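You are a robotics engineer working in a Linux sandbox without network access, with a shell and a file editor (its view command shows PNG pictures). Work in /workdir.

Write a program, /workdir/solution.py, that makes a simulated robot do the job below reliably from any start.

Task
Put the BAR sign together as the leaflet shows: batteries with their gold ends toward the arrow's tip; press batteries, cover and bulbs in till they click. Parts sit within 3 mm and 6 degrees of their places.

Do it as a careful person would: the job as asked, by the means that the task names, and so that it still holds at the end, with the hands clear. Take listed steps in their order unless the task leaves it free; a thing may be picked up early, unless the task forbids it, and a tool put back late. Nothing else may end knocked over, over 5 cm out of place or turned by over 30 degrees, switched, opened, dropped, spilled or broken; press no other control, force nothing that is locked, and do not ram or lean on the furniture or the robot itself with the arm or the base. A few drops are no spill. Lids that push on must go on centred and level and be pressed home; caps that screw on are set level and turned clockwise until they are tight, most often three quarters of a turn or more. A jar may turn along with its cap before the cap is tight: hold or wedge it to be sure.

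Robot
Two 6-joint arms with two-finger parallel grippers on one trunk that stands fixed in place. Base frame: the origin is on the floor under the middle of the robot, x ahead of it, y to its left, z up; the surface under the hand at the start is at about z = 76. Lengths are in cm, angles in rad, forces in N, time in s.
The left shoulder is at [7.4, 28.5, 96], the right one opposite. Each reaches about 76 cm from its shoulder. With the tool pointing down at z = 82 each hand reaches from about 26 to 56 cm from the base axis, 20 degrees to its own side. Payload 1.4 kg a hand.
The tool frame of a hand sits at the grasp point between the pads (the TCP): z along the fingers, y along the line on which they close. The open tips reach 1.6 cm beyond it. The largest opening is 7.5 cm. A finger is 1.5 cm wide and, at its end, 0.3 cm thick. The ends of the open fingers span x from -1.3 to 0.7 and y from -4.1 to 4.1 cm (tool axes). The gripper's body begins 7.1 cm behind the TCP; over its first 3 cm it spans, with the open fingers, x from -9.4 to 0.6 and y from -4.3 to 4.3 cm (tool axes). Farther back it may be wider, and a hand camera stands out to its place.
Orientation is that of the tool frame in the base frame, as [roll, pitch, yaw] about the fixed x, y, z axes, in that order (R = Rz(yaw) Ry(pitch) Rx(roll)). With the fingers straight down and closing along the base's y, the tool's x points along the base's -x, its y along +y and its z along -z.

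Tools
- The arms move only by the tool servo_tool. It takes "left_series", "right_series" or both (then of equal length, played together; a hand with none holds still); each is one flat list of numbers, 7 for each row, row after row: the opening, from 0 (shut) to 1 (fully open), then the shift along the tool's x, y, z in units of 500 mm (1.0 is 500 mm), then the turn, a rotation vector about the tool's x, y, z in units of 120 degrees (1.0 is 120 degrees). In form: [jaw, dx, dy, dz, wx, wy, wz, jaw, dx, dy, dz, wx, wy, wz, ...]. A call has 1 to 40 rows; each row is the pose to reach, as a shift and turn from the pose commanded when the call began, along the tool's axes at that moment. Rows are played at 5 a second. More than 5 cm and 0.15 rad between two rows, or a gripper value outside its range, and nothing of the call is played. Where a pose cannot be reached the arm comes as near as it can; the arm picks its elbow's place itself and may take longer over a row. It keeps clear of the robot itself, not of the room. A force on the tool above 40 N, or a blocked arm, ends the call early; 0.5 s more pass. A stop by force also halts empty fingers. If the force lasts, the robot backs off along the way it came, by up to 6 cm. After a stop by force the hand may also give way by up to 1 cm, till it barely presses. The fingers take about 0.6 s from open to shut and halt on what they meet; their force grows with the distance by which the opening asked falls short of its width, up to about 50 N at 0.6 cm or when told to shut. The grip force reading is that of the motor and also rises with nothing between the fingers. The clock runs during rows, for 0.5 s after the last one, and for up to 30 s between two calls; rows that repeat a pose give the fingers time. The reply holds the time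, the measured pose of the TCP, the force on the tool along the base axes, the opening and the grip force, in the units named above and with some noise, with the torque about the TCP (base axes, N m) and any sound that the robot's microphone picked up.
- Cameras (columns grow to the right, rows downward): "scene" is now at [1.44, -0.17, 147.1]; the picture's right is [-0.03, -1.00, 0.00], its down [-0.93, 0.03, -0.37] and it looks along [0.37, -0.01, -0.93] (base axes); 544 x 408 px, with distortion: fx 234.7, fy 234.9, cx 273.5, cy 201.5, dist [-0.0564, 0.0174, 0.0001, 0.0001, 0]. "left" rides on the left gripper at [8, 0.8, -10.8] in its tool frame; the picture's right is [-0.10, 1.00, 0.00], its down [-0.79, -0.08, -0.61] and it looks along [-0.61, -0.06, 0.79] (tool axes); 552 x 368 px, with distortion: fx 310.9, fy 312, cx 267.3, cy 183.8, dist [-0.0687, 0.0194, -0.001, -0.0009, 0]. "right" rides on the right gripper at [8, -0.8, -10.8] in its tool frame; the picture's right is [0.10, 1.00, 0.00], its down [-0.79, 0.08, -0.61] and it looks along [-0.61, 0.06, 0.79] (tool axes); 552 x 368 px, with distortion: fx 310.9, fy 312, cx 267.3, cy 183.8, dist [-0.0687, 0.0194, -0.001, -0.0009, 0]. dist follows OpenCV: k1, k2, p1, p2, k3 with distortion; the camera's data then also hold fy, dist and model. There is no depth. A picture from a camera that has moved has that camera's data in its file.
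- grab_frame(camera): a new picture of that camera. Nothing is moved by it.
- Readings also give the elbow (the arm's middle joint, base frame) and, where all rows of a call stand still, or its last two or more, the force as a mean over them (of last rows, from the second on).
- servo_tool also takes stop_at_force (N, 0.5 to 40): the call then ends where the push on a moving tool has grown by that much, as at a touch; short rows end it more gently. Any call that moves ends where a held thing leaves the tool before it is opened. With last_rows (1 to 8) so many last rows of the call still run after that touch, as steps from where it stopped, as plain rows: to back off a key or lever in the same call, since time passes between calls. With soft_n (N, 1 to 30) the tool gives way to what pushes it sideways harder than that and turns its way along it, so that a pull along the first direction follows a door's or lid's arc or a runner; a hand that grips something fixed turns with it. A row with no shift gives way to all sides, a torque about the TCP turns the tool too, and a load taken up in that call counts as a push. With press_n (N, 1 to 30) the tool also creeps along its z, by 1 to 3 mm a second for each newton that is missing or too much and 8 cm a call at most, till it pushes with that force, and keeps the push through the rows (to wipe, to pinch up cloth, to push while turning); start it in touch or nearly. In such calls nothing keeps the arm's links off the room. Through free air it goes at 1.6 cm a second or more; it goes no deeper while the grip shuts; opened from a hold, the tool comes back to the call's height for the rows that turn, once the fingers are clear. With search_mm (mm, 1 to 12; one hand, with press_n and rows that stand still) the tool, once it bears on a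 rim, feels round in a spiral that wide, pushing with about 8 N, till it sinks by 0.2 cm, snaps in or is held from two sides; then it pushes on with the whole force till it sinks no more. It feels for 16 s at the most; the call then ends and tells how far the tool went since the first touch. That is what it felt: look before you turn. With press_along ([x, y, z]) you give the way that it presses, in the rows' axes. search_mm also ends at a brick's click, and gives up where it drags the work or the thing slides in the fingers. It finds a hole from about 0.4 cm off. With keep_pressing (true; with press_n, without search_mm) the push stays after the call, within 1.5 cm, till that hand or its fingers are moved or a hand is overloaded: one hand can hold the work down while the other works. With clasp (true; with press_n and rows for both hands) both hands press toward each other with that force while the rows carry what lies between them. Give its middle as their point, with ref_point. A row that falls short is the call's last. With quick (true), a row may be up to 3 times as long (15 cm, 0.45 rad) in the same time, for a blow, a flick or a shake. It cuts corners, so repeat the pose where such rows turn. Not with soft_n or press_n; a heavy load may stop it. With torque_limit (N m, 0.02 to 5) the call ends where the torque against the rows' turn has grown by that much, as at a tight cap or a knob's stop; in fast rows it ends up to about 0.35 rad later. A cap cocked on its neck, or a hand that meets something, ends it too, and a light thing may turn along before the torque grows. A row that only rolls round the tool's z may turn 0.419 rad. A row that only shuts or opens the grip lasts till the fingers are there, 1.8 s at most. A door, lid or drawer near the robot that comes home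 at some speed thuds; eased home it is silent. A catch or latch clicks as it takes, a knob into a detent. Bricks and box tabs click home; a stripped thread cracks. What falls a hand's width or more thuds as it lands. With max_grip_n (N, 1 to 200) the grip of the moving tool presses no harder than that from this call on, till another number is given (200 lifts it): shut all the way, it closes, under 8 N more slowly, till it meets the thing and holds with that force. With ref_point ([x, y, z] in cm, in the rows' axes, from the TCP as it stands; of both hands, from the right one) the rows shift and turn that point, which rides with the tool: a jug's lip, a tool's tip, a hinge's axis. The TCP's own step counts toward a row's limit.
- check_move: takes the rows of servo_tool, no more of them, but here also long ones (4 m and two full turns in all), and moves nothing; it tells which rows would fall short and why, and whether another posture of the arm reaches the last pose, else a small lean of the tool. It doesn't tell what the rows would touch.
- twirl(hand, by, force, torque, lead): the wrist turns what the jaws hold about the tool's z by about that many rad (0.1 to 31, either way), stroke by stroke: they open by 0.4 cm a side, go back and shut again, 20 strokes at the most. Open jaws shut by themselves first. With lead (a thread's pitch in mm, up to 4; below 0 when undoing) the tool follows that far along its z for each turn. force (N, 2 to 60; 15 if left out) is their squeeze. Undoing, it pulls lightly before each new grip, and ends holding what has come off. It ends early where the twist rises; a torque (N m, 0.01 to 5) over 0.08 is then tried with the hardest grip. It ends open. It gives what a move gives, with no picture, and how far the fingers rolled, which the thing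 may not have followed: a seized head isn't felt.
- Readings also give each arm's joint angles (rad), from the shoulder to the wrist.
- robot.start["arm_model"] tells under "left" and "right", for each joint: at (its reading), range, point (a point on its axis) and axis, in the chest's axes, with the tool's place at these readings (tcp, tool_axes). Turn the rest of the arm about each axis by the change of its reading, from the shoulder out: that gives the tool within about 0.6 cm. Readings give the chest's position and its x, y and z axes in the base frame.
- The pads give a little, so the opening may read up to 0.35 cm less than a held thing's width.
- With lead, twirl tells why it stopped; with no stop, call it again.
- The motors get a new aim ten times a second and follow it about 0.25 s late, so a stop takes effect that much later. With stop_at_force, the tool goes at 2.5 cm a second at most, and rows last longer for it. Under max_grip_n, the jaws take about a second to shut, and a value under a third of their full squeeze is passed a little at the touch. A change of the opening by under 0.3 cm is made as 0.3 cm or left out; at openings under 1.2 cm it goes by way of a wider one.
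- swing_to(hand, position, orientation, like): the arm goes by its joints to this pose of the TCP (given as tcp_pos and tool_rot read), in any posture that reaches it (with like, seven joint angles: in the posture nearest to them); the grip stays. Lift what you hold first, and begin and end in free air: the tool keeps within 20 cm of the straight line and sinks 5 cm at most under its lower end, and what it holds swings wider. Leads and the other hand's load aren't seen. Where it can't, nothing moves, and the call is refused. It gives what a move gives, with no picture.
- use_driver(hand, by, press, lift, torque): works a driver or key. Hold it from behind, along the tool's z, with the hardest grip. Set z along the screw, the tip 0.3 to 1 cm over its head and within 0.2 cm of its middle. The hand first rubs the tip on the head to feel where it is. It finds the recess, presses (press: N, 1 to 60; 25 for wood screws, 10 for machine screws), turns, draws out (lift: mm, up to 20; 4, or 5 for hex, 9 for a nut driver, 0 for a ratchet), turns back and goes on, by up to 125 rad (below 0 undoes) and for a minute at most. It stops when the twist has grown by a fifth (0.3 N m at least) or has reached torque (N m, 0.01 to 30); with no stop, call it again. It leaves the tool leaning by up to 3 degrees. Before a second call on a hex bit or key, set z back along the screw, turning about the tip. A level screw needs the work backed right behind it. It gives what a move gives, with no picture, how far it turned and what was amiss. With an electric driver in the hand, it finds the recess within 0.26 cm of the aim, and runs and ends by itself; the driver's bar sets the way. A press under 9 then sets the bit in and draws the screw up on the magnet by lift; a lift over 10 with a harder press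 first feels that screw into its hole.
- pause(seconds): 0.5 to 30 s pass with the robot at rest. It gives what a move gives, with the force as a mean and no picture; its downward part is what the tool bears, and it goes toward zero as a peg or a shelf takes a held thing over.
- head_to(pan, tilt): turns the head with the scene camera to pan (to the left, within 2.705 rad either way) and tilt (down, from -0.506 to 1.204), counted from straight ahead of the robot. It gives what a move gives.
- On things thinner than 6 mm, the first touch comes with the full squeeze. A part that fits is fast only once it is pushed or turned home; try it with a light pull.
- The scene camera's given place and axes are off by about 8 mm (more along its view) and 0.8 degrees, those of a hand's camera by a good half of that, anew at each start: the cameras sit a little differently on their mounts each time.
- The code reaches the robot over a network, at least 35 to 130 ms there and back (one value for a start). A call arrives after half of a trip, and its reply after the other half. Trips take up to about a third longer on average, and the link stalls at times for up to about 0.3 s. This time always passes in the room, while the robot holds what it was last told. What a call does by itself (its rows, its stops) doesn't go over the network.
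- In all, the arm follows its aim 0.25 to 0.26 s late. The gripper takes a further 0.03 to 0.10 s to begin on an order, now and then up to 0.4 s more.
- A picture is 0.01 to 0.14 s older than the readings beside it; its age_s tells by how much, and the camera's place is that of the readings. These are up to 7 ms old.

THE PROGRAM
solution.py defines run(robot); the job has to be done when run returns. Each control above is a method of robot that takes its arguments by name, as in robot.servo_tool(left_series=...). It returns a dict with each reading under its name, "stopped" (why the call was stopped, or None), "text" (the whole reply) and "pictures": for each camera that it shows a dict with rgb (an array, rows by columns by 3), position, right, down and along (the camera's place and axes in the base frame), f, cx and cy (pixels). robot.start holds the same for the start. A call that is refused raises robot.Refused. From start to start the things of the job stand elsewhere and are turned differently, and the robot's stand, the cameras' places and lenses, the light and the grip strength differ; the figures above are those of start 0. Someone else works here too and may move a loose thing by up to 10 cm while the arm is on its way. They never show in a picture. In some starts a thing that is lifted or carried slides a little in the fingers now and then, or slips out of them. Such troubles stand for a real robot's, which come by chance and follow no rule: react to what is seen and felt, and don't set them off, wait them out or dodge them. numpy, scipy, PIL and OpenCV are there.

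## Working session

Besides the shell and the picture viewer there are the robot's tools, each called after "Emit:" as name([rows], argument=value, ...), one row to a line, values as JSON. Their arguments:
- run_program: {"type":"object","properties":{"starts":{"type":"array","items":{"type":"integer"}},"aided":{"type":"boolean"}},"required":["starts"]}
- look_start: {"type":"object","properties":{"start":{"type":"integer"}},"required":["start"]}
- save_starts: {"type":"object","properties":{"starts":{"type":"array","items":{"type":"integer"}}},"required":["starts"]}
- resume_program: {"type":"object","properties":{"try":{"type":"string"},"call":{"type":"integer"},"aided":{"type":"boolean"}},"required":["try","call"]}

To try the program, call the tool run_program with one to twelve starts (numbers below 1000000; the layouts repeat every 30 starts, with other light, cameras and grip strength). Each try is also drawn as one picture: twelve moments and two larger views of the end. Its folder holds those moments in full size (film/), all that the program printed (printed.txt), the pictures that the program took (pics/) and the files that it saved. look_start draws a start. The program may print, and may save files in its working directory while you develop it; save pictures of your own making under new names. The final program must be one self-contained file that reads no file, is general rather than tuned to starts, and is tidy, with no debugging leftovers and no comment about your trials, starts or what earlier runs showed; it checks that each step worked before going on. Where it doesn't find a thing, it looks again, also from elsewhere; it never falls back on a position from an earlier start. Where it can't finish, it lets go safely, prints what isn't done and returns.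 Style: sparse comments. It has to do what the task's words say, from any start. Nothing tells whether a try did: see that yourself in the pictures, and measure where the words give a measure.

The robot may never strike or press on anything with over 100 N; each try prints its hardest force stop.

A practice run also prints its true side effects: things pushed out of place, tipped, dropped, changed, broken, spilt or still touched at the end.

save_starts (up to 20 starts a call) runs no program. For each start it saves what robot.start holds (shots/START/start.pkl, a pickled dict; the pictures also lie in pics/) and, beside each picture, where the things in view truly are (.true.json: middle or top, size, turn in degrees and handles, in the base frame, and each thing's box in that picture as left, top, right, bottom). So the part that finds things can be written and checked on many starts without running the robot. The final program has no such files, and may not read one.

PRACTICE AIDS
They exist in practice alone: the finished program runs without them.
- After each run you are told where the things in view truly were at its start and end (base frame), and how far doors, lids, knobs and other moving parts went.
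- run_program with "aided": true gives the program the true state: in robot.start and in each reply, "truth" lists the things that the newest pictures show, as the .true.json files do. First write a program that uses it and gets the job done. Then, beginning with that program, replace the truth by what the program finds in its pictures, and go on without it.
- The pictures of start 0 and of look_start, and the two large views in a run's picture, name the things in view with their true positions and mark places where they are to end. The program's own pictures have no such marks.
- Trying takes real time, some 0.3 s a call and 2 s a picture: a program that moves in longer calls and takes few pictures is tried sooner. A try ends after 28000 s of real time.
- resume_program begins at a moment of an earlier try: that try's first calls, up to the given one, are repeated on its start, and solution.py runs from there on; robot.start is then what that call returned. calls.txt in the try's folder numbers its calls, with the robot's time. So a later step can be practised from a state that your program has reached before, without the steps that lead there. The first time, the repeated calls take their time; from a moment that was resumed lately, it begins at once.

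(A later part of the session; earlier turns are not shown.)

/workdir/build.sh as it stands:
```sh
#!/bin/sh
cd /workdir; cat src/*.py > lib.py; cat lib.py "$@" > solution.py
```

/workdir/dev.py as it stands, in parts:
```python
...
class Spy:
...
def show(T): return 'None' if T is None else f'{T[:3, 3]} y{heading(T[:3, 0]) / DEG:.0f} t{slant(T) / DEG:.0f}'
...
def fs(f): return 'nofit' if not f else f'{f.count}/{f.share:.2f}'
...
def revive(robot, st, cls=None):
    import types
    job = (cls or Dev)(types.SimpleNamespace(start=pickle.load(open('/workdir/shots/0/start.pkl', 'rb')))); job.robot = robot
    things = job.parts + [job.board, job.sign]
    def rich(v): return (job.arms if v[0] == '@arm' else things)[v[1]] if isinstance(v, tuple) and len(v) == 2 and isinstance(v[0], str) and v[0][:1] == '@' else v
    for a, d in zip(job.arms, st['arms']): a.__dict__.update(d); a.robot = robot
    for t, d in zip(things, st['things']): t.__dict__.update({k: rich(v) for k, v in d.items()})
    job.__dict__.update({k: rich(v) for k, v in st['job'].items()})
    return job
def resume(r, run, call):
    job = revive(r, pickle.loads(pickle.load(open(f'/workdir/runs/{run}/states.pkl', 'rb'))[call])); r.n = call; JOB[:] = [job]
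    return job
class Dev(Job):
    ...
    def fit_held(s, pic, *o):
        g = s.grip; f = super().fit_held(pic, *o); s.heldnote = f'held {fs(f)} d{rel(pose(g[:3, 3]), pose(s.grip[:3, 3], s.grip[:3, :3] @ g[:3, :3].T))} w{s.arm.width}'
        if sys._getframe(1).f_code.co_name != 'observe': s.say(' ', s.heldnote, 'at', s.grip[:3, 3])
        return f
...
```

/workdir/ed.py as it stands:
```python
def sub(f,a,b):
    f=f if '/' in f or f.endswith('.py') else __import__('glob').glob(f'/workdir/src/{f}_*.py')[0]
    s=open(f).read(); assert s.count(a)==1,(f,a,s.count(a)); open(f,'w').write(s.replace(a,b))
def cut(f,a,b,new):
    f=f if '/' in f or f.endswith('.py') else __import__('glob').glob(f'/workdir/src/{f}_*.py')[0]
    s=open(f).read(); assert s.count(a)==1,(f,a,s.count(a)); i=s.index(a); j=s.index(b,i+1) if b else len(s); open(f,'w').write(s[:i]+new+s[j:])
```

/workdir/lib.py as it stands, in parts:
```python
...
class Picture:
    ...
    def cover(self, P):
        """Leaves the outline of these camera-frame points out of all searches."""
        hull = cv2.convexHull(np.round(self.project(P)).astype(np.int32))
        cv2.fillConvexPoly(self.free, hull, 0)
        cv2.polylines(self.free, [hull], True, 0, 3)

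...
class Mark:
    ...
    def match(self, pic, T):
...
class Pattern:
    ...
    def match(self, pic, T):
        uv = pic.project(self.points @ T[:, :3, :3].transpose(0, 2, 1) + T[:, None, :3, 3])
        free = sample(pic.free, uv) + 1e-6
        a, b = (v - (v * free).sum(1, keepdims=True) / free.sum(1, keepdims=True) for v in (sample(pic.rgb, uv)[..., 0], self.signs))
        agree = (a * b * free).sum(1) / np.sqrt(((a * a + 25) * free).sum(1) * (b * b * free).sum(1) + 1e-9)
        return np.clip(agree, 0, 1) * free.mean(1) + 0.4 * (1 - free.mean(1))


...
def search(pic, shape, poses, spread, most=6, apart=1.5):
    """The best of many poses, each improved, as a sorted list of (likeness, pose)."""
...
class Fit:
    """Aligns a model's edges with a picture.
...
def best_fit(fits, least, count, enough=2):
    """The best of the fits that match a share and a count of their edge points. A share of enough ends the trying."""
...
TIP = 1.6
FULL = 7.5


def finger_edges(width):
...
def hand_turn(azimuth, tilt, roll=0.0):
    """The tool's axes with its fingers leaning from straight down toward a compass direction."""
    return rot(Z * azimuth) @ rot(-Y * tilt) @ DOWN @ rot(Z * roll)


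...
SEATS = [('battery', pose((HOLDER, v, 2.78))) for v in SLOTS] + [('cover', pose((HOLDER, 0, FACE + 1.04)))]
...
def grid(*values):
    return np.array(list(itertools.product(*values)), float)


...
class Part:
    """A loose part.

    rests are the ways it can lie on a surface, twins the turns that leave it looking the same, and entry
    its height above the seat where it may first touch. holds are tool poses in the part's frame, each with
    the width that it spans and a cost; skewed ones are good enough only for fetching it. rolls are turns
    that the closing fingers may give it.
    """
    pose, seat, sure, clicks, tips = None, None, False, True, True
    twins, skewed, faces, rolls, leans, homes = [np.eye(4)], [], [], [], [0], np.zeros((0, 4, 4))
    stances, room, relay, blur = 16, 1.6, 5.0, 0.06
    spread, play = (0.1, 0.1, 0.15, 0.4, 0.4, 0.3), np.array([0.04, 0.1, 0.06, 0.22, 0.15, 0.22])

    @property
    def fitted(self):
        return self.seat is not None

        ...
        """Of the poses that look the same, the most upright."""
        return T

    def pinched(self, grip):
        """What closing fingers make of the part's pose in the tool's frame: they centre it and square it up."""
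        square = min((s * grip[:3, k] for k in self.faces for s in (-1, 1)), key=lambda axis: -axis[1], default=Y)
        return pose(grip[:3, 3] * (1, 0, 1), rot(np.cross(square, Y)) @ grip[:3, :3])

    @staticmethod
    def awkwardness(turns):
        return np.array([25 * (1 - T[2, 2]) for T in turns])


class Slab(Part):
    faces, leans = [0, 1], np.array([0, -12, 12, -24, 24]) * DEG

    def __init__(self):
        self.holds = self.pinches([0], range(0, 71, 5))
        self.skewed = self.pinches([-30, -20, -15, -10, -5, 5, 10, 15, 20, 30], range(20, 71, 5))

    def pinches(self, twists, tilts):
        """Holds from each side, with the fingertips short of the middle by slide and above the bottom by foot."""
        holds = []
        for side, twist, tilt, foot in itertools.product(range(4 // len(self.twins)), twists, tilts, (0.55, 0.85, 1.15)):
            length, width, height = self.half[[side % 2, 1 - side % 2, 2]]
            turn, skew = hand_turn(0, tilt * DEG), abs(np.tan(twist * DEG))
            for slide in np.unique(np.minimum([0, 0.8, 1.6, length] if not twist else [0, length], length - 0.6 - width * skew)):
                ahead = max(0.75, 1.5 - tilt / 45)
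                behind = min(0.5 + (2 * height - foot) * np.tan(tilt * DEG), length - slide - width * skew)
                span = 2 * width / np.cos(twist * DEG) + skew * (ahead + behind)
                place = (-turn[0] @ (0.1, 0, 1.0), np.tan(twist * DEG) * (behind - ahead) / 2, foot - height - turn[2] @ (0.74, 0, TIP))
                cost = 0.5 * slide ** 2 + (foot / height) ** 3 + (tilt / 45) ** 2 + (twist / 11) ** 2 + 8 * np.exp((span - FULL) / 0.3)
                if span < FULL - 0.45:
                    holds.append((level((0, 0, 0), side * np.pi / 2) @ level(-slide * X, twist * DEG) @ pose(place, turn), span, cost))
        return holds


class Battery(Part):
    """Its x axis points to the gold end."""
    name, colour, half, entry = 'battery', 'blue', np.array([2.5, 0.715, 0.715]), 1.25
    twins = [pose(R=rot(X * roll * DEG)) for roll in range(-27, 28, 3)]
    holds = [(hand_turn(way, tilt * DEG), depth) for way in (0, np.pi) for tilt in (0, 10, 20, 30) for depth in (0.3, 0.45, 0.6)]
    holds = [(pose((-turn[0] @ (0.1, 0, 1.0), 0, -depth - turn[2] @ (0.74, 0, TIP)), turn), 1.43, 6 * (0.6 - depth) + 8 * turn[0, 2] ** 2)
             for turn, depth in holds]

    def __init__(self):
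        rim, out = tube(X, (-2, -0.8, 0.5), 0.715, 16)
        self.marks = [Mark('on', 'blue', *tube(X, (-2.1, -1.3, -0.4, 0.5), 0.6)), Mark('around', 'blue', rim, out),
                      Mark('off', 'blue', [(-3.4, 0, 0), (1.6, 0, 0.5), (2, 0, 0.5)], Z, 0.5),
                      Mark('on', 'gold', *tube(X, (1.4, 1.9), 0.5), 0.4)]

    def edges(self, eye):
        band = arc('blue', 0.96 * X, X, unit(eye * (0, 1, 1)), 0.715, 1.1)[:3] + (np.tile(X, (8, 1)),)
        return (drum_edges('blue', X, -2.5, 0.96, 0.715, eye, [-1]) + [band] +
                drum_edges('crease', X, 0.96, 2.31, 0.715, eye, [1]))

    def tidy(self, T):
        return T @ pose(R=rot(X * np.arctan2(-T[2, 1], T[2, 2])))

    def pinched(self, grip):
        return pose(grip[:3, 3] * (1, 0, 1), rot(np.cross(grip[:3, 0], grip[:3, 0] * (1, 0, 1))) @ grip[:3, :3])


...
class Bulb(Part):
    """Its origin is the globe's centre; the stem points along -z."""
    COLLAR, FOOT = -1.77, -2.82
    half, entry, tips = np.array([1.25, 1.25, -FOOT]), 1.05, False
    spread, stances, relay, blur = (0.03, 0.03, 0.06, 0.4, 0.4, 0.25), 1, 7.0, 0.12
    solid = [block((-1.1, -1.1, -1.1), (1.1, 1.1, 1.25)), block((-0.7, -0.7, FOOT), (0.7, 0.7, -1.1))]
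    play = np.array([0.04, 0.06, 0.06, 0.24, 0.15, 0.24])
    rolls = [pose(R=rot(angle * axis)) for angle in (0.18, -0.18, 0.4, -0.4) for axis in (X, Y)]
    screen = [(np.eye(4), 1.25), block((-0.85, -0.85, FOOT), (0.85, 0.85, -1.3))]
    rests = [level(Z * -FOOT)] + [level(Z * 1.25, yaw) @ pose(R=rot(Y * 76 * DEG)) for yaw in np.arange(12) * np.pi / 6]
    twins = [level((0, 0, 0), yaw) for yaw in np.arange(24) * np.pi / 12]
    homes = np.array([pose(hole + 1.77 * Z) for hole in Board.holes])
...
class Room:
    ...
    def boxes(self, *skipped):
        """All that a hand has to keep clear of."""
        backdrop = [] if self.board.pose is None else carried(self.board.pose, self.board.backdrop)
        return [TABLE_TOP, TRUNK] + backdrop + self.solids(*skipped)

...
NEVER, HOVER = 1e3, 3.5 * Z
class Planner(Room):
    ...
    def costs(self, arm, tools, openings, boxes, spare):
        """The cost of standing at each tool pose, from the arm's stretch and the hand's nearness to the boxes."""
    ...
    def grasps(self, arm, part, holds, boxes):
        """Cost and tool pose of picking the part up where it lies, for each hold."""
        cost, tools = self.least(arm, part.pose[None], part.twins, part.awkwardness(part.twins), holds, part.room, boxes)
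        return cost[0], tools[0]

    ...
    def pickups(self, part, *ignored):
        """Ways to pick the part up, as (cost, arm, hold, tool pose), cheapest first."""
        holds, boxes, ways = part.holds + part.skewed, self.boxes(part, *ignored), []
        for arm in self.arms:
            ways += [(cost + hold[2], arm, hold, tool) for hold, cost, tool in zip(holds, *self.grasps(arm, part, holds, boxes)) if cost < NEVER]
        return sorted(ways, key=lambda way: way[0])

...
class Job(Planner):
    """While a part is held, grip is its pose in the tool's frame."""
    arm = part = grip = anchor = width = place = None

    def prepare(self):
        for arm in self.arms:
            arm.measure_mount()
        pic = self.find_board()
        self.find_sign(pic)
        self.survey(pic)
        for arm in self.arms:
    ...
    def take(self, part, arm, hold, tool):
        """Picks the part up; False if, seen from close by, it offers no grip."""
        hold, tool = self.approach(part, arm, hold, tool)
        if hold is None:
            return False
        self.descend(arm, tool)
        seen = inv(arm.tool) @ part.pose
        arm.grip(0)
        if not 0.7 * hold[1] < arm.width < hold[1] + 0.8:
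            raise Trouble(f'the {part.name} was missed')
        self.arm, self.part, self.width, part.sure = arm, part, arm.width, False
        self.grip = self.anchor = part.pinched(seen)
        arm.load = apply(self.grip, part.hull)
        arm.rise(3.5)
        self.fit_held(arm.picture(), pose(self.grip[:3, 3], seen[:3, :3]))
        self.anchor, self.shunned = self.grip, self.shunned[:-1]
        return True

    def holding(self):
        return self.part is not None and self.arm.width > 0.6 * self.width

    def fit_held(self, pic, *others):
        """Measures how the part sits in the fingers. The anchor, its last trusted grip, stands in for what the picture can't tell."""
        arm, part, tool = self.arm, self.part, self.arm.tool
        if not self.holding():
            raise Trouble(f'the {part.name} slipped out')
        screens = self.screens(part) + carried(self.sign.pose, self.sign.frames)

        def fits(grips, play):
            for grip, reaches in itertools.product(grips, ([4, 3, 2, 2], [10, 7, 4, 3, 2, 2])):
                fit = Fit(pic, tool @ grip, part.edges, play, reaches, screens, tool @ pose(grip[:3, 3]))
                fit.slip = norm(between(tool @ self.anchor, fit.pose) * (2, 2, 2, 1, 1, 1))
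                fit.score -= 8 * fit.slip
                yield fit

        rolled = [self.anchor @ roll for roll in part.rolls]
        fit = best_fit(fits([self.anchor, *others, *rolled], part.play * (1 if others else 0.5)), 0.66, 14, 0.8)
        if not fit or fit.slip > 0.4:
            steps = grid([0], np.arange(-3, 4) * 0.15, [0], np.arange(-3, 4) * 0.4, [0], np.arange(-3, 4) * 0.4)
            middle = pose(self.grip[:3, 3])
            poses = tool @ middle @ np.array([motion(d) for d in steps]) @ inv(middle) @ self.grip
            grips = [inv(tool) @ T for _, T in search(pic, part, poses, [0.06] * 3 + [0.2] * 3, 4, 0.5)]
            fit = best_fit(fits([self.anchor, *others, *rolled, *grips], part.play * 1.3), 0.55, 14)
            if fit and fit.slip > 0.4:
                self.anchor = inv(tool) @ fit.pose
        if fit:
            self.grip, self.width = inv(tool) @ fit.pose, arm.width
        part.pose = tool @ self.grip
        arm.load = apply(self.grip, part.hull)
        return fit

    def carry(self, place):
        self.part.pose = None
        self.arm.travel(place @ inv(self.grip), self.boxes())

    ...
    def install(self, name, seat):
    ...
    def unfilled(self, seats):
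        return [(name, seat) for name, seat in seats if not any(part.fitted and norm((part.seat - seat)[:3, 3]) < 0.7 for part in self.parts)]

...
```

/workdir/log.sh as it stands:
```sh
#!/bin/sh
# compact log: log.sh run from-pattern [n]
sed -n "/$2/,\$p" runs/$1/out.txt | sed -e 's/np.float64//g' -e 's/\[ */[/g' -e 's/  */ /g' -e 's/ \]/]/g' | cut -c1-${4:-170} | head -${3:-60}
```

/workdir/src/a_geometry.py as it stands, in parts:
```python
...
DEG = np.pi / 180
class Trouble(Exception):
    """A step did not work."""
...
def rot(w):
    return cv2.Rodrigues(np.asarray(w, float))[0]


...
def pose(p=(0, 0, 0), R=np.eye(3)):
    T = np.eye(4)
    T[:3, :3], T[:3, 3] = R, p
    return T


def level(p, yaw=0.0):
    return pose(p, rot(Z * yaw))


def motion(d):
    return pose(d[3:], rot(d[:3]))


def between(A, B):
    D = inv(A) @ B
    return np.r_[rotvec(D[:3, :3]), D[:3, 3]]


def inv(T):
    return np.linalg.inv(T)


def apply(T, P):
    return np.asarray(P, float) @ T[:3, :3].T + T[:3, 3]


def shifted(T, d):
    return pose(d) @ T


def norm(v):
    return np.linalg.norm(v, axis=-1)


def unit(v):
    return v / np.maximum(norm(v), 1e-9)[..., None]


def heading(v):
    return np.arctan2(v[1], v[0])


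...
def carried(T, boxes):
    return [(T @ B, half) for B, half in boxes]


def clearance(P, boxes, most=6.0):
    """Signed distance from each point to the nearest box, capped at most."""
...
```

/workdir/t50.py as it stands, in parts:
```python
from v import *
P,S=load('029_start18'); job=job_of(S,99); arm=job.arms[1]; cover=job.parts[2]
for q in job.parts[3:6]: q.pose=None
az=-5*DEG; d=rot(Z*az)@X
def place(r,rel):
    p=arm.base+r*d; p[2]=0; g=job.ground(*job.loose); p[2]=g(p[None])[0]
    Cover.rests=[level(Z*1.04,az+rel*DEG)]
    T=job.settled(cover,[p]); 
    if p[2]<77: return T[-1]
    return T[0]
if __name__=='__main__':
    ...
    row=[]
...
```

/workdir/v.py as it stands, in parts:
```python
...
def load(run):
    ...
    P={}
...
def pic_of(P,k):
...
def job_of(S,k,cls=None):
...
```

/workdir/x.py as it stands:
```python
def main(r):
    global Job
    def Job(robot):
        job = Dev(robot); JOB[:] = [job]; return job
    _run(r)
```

```bash
cd /workdir && cat > t51.py <<'E'
from t50 import *
for r,rel in ((66,90),(69,135)):
    cover.pose=place(r,rel); print(show(cover.pose))
E
python3 t51.py; cat > e4.py <<'E'
from ed import *
cut('g',"    @staticmethod\n    def stretch","",'''    @staticmethod
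    def stretch(arm, T):
        """How hard a slab is to reach at this pose: its distance, and more if it does not face the arm."""
        out = T[:3, 3] - arm.base
        return norm(out[:2]) + 3 * abs((heading(T[:3, 0]) - heading(out) + np.pi / 4) % (np.pi / 2) - np.pi / 4)

    def nudge(self, arm, part):
        """A sideways push that turns and draws a slab toward the arm: the shut hand's pose before it, and its shift."""
        centre, out, options = part.pose[:3, 3], unit((part.pose[:3, 3] - arm.base) * (1, 1, 0)), []
        hands = grid(heading(out) + np.arange(-2, 3) * 0.26, (0.35, 0.55, 0.75, 0.9, 1.05), (-np.pi / 2, 0, np.pi / 2), (1, 1.5))
        for side, end, veer in itertools.product(range(4), (-1, -0.5, 0, 0.5, 1), (-0.45, 0, 0.45)):
            face = part.pose @ level((0, 0, 0), side * np.pi / 2)
            spot = apply(face, (-part.half[side % 2], end * (part.half[1 - side % 2] - 1.0), 0))
            inward = unit(face[:3, 0] * (1, 1, 0))
            push, lever = 1.8 * rot(Z * veer) @ inward, np.cross(Z, spot - centre) / 2.7
            slide = np.linalg.solve(np.eye(3) + np.outer(lever, lever), push)
            after = pose(centre + slide, rot(Z * (lever @ slide) / 2.7) @ part.pose[:3, :3])
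            gain = self.stretch(arm, part.pose) - self.stretch(arm, after) - max(slide @ out, 0)
            for way, tilt, roll, gap in hands if gain > 0.15 else []:
                turn = hand_turn(way, tilt, roll)
                start = pose(spot - gap * inward - turn @ (0.2, 0, 1.3), turn)
                options.append((start, push + (gap - 0.45) * inward, tilt ** 2 + gap - 8 * gain))
        if not options:
            return None, None
        starts, shifts, cost = (np.array(column) for column in zip(*options))
        ends = np.array([shifted(T, shift) for T, shift in zip(starts, shifts)])
        cost += self.costs(arm, starts, 0, self.boxes(), 0.05) + self.costs(arm, ends, 0, self.boxes(part), 0.05)
        return (starts[cost.argmin()], shifts[cost.argmin()]) if cost.min() < NEVER / 2 else (None, None)

''')
cut('h',"    def fit_held(self","    def carry(self",'''    def fit_held(self, pic, *others):
        """Measures how the part sits in the fingers. The anchors, grips trusted before, stand in for what the picture can't tell."""
        arm, part, tool = self.arm, self.part, self.arm.tool
        if not self.holding():
            raise Trouble(f'the {part.name} slipped out')
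        screens = self.screens(part) + carried(self.sign.pose, self.sign.frames)

        def fits(grips, play):
            for grip, reaches in itertools.product(grips, ([4, 3, 2, 2], [10, 7, 4, 3, 2, 2])):
                fit = Fit(pic, tool @ grip, part.edges, play, reaches, screens, tool @ pose(grip[:3, 3]))
                fit.grip = part.unspun(inv(tool) @ fit.pose, self.grip)
                fit.slip = min(norm(between(anchor, fit.grip) * (2, 2, 2, 1, 1, 1)) for anchor in self.anchors)
                fit.score -= 8 * fit.slip
                if clearance(PADS, carried(fit.grip, part.solid)).min() < 0:
                    yield fit

        known = [*self.anchors, *others, *(self.anchors[0] @ roll for roll in part.rolls)]
        fit = best_fit(fits(known, part.play * (1 if others else 0.5)), 0.66, 10, 0.8)
        if not fit or fit.slip > 0.4:
            steps = grid([0], np.arange(-3, 4) * 0.15, [0], np.arange(-3, 4) * 0.4, [0], np.arange(-3, 4) * 0.4)
            middle = pose(self.grip[:3, 3])
            poses = tool @ middle @ np.array([motion(d) for d in steps]) @ inv(middle) @ self.grip
            grips = [inv(tool) @ T for _, T in search(pic, part, poses, [0.06] * 3 + [0.2] * 3, 4, 0.5)]
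            fit = best_fit(fits(known + grips, part.play * 1.3), 0, 0)
        if fit and fit.share > 0.55 and fit.count >= 10:
            self.grip, self.width = fit.grip, arm.width
            self.anchors = [fit.grip] * int(fit.slip > 0.4) + self.anchors
        part.pose = tool @ self.grip
        arm.load = apply(self.grip, part.hull)
        return fit

''')
sub('h',"arm = part = grip = anchor = width = place = None","arm = part = grip = anchors = width = place = None")
sub('h',"""        self.grip = self.anchor = part.pinched(seen)
""","""        self.grip = part.pinched(seen)
        self.anchors = [self.grip]
""")
sub('h',"""        self.anchor, self.shunned = self.grip, self.shunned[:-1]
""","""        self.anchors, self.shunned = [self.grip], self.shunned[:-1]
""")
sub('c',"""FULL = 7.5
""","""FULL = 7.5
PADS = np.array([(x, 0, z) for x in (-0.3, 0.7) for z in (-1, 0, 0.8, TIP)])
""")
sub('d',"""    @staticmethod
    def awkwardness""",'''    def unspun(self, T, before):
        """The pose without any spin about a round part's own axis since before, for no picture shows that."""
        if self.axis is None:
            return T
        old, new = before[:3, self.axis], T[:3, self.axis]
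        return pose(T[:3, 3], rot(unit(np.cross(old, new)) * np.arccos(np.clip(old @ new, -1, 1))) @ before[:3, :3])

    @staticmethod
    def awkwardness''')
sub('d',"    pose, seat, sure, clicks, tips = None, None, False, True, True","    pose, seat, axis, sure, clicks, tips = None, None, None, False, True, True")
sub('d',"    name, colour, half, entry = 'battery', 'blue', np.array([2.5, 0.715, 0.715]), 1.25","    name, colour, half, entry, axis = 'battery', 'blue', np.array([2.5, 0.715, 0.715]), 1.25, 0")
sub('d',"    half, entry, tips = np.array([1.25, 1.25, -FOOT]), 1.05, False","    half, entry, axis, tips = np.array([1.25, 1.25, -FOOT]), 1.05, 2, False")
sub('dev.py',"    job.__dict__.update({k: rich(v) for k, v in st['job'].items()})\n","    job.__dict__.update({k: rich(v) for k, v in st['job'].items()})\n    if 'anchor' in job.__dict__: job.anchors = [job.anchor]\n")
E
python3 e4.py && ./build.sh dev.py x.py && sed -n '/^def unit/,/^def /p' src/a_geometry.py && cat > t52.py <<'E'
from v import *
import re
for run in sys.argv[1:]:
    P,S=load(run); ks=sorted(k for k in P)
    for l in open(f'runs/{run}/out.txt'):
        m=re.match(r'(\d+)\s+(obs)?.*held (\S+) d\[([^\]]*)\] \[([^\]]*)\]',l)
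        if not m: continue
        k=int(m[1]); d=np.array(m[4].split(),float); r=np.array(m[5].split(),float)
        if k not in S or (m[3]!='nofit' and float(m[3].split('/')[1])>.75 and int(m[3].split('/')[0])>16 and norm(d)<.35 and norm(r)<6): continue
        job=job_of(S,k)
        if job.part is None: continue
        g=job.grip; first=not m[2] and any(j<k and j>=k-5 and job_of(S,j).part is None for j in S if k-5<=j<k)
        others=[pose(g[:3,3],(inv(shifted(job.arm.tool,-3.5*Z))@job.part.pose)[:3,:3])] if first else []
        try: f=job.fit_held(pic_of(P,k),*others)
        except Trouble as t: print(run,k,t); continue
        dd=between(pose(g[:3,3]),pose(job.grip[:3,3],job.grip[:3,:3]@g[:3,:3].T))
        if norm(dd[3:]-d)>.15 or norm((dd[:3]/DEG-r))>4: print(run,k,job.part.name,'old',m[3],d,r,'new',fs(f),dd[3:],np.round(dd[:3]/DEG,1))
E
(python3 t52.py 029_start16 029_start14 029_start15 029_start17 029_start19 028_start4 028_start1 026_start8 > o1 & python3 t52.py 028_start0 028_start9 028_start11 028_start13 027_start3 027_start7 027_start8 027_start9 027_start10 026_start6 > o2; wait; cat o1 o2)
```

```text
[ 71.75 -35.75  78.24] y85 t0
[ 74.74 -36.01  78.24] y130 t0
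def unit(v):
    return v / np.maximum(norm(v), 1e-9)[..., None]


def heading(v):
029_start16 50 battery old 17/0.81 [-1.2   0.08  1.5 ] [-1.8 -8.2 -8. ] new 12/0.71 [ 0.    0.03 -0.  ] [-0.2  0.2 -1.1]
029_start16 53 battery old 21/0.64 [-0.04  0.01  0.06] [-0.  -1.1 -0.9] new 28/0.82 [ 1.18  0.1  -1.36] [ 1.5 10.1  1.7]
029_start16 109 battery old 17/0.65 [0.51 0.1  0.31] [-4.  30.8 -3.9] new 9/0.75 [0. 0. 0.] [0. 0. 0.]
029_start17 351 yellow bulb old 15/0.71 [ 0.03 -0.01 -0.01] [-5.1 -6.6  6.1] new 12/0.67 [ 0.01 -0.01  0.01] [-0.2  0.2  0.2]
028_start4 118 cover old 38/0.70 [-0.11 -0.01 -0.15] [10.1 -5.3  6.6] new 26/0.46 [0. 0. 0.] [0. 0. 0.]
028_start4 374 yellow bulb old 17/0.94 [-0.03  0.    0.01] [-15.8 -11.6  15.3] new 12/1.00 [-0.05 -0.01  0.04] [-0.2  0.3  0.2]
026_start8 294 white bulb old 41/0.84 [-0.13 -0.03  0.04] [ 2.7 -4.  -4.9] new 42/0.86 [-0.15 -0.    0.07] [ 4.8  0.9 -4.1]
026_start8 343 white bulb old 35/0.71 [-0.12 -0.04  0.06] [ 3.3 -4.5 -6. ] new 41/0.84 [-0.15 -0.02  0.12] [ 5.5 -0.1 -4.6]
028_start9 232 white bulb old 36/0.77 [-0.01 -0.01 -0.23] [ 4.   7.9 -0.3] new 32/0.82 [ 0.   -0.02 -0.23] [-0.2 -1.4 -0. ]
028_start13 367 yellow bulb old 15/0.75 [ 0.08  0.02 -0.14] [ 0.1  1.4 -0.1] new 12/0.71 [-0.    0.04 -0.03] [ 2.9 -8.9 -3.4]
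027_start7 51 battery old 14/0.58 [ 0.43 -0.08  0.06] [ 0.6 21.6 -0. ] new 12/0.67 [-0.06 -0.03  0.02] [ 0.2 -1.7  1.1]
026_start6 270 white bulb old 46/0.87 [-0.16  0.    0.02] [ 0.3 -8.4 -0.5] new 51/0.96 [-0.27  0.01  0.16] [ 0.7 -2.3 -0.5]
026_start6 316 white bulb old nofit [0. 0. 0.] [0. 0. 0.] new 31/0.66 [-0.16 -0.02  0.04] [-6.1  6.5  8.7]
026_start6 318 white bulb old nofit [0. 0. 0.] [0. 0. 0.] new 38/0.81 [-0.14 -0.02 -0.06] [-6.5  1.5  9.3]
026_start6 332 white bulb old 46/0.88 [ 0.27  0.01 -0.43] [-0.9 -5.1  1. ] new 50/0.96 [ 0.17 -0.   -0.3 ] [-1.3  0.6  0.8]
026_start6 529 yellow bulb old 24/0.71 [-0.    0.01 -0.  ] [-0.2 -1.3  0.1] new 28/0.82 [-0.01  0.01  0.  ] [-8.8 -7.7  1. ]
```

```bash
cd /workdir && python3 - <<'E'
from ed import *
sub('h',"fit = best_fit(fits(known + grips, part.play * 1.3), 0, 0)\n        if fit and fit.share > 0.55 and fit.count >= 10:","fit = best_fit(fits(known + grips, part.play * 1.3), 0.55, 0)\n        if fit and fit.count >= 10:")
E
./build.sh dev.py x.py; cat > t51.py <<'E'
from t50 import *
for r,rel in ((66,90),(66,91),(66.2,90),(69,135),(69,136)):
    cover.pose=place(r,rel); w=job.pickups(cover); holds=cover.holds+cover.skewed
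    print(show(cover.pose),len(w),w[0][0] if w else None, [(np.round(job.grasps(arm,cover,holds,b)[0].min(),1)) for b in ([],job.boxes(cover)[:4],job.boxes(cover))], cover.pose[:3,:3].round(3).tolist())
E
python3 t51.py
```

```text
[ 71.75 -35.75  78.24] y85 t0 0 None [np.float64(0.0), np.float64(0.0), np.float64(1000.0)] [[0.087, -0.996, 0.0], [0.996, 0.087, 0.0], [0.0, 0.0, 1.0]]
[ 71.75 -35.75  78.24] y86 t0 0 None [np.float64(0.0), np.float64(0.0), np.float64(1000.0)] [[0.07, -0.998, 0.0], [0.998, 0.07, 0.0], [0.0, 0.0, 1.0]]
[ 71.95 -35.77  78.24] y85 t0 0 None [np.float64(0.0), np.float64(0.0), np.float64(1000.0)] [[0.087, -0.996, 0.0], [0.996, 0.087, 0.0], [0.0, 0.0, 1.0]]
[ 74.74 -36.01  78.24] y130 t0 0 None [np.float64(0.0), np.float64(3.0), np.float64(1000.0)] [[-0.643, -0.766, 0.0], [0.766, -0.643, 0.0], [0.0, 0.0, 1.0]]
[ 74.74 -36.01  78.24] y131 t0 0 None [np.float64(0.0), np.float64(2.6), np.float64(1000.0)] [[-0.656, -0.755, 0.0], [0.755, -0.656, 0.0], [0.0, 0.0, 1.0]]
```

```bash
cd /workdir && cat > xr.py <<'E'
def main(r):
    job = resume(r, '029_start18', 99)
    for name, seat in job.unfilled(SEATS)[:1]: job.install(name, seat)
E
./build.sh dev.py xr.py
```

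```text
(no output)
```

Emit:
resume_program(try="029_start18", call=99, aided=true)

```text
start 18: the program ran to its end; ended at 283 s after 45 calls; force stops 0; side effects: none; picture: runs/030_start18/film.png
truly, at the start (base frame, cm): cream letter tile middle [62.1, -37.7, 78.2], turned -129.0 degrees; yellow letter tile middle [69.6, -18.8, 78.2], turned -175.0 degrees; teal letter tile middle [60.7, -19.5, 78.2], turned 144.0 degrees; yellow globe bulb middle [48.9, -16.5, 79.9], turned -90.0 degrees; yellow globe bulb middle [54.7, -16.5, 79.9], turned -90.0 degrees; white globe bulb middle [48.9, -28.5, 79.9], turned -90.0 degrees; white globe bulb middle [54.7, -28.5, 79.9], turned -90.0 degrees; yellow globe bulb middle [54.7, -22.5, 79.9], turned -90.0 degrees; yellow globe bulb middle [54.7, -34.5, 79.9], turned -90.0 degrees; white globe bulb middle [48.9, -34.5, 79.9], turned -90.0 degrees; yellow globe bulb middle [48.9, -22.5, 79.9], turned -90.0 degrees; battery middle [41.7, 18.7, 76.7], turned -138.0 degrees; battery middle [37.4, 36.7, 76.7], turned 61.0 degrees; battery cover middle [76.2, -33.4, 78.1], turned -59.0 degrees; blunt pencil middle [47.5, -60.1, 76.4], turned -91.0 degrees; blunt pencil middle [49.7, -60.1, 76.4], turned -90.0 degrees
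truly, at the end (base frame, cm): cream letter tile middle [39.7, -38.6, 77.0], turned -45.0 degrees; yellow letter tile middle [69.6, -18.8, 78.2], turned -175.0 degrees; teal letter tile middle [60.7, -19.5, 78.2], turned 144.0 degrees; yellow globe bulb middle [48.9, -16.5, 79.9], turned -90.0 degrees; yellow globe bulb middle [54.7, -16.5, 79.9], turned -90.0 degrees; white globe bulb middle [48.9, -28.5, 79.9], turned -90.0 degrees; white globe bulb middle [54.7, -28.5, 79.9], turned -90.0 degrees; yellow globe bulb middle [54.7, -22.5, 79.9], turned -90.0 degrees; yellow globe bulb middle [54.7, -34.5, 79.9], turned -90.0 degrees; white globe bulb middle [48.9, -34.5, 79.9], turned -90.0 degrees; yellow globe bulb middle [48.9, -22.5, 79.9], turned -90.0 degrees; battery cover middle [61.0, 33.4, 80.1], turned 90.0 degrees; arrow sign middle [61.0, 19.8, 78.8], turned -90.0 degrees; booklet stapler middle [84.5, 53.0, 79.1], turned -90.0 degrees; stapler arm middle [89.2, 53.0, 81.5], turned to -0.0 degrees (shut 0.0, open 12.0); leaflet middle [90.0, 10.9, 89.3], turned -89.0 degrees
truly, parts that move: coin tube rack slides from 0 (shut) to 40 (open) mm: -0 at the start, -0 to -0 on the way, -0 at the end; coin sorter crank turns from 0 (shut) to 360 (open) degrees: -0 at the start, -0 to -0 on the way, -0 at the end; top right desk drawer slides from 0 (shut) to 297 (open) mm: 0 at the start, 0 to 0 on the way, 0 at the end; stapler arm turns from 0 (shut) to 12 (open) degrees: -0 at the start, -0 to -0 on the way, -0 at the end
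```

```bash
cd /workdir && ./log.sh 030_start18 'ADV' 30 150
```

```text
99 ADVANCE cover [-13.27 0.] t 0 real 1
99 plan cover None
99 FREE cover
99 TURN cover
101 spot cover 52/1.00 [75.59 -33.83 77.81] y-60 t15 T[76.2, -33.4, 78.1] y-59 t15
103 landed [0.04 0.01 -0.02]
106 ADVANCE cover [-13.27 0.] t 207 real 15
108 spot cover 81/0.99 [75.84 -32.84 77.9] y-67 t14 T[76.7, -32.2, 78.0] y-66 t14
108 plan cover 26.1 right tilt 52 span 7.0 direct False
110 spot cover 43/0.90 [75.77 -32.86 77.88] y-67 t14 T[76.7, -32.2, 78.0] y-66 t14
112 landed [-0.04 -0.16 -0.36]
115 held 66/0.99 d[-0.06 0.37 0.28] [-9.7 -0.1 -4.4] w6.83 at [-0.72 0.37 2.84]
115 set down 
117 held 58/0.87 d[-0.04 0.01 0.05] [0.1 -0. -0.] w6.83 at [-0.75 0.37 2.88]
123 spot cover 82/1.00 [39.2 10.91 77.17] y-179 t0 T[39.8, 11.4, 77.0] y1 t0
123 ADVANCE cover [-13.27 0.] t 243 real 49
123 plan cover 3.5 left tilt 25 span 6.7 direct True
126 spot cover 82/1.00 [39.12 10.9 77.29] y-179 t0 T[39.8, 11.4, 77.0] y1 t0
127 landed [0.08 -0.09 -0.02]
130 held 56/1.00 d[0.01 0. -0.04] [-0.1 -0.3 -0.1] w6.58 at [0.45 0. 1.47]
132 obs [-0.23 0.01 3.54] [0.2 0.5 -0.] sign 167/0.92 held 52/0.95 d[0. 0. -0.] [0. 0.2 0.1] w6.58 T[60.8, 33.3, 83.6] y90 t0
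134 obs [-0.13 0.04 1.91] [0.1 0.2 0.3] sign 160/0.91 held 53/0.96 d[0. 0.01 -0.] [-0.1 -0. -0.1] w6.58 T[60.9, 33.4, 82.0] y90 t0
137 obs [-0.05 0.06 0.13] [-0.1 0.2 0.1] sign 156/0.83 held 55/0.98 d[0. 0.01 -0.02] [-0.1 -0.3 -0.1] w6.58 T[60.9, 33.4, 80.2] y90 t0
 139 servo l 6 [60.58 33.26 81.2] F [-0.4 0.3 15.8] w 6.58 snap
139 pressed True
```

```bash
cd /workdir && ./build.sh dev.py x.py && cp -r src src_bak_030
```

```text
(no output)
```

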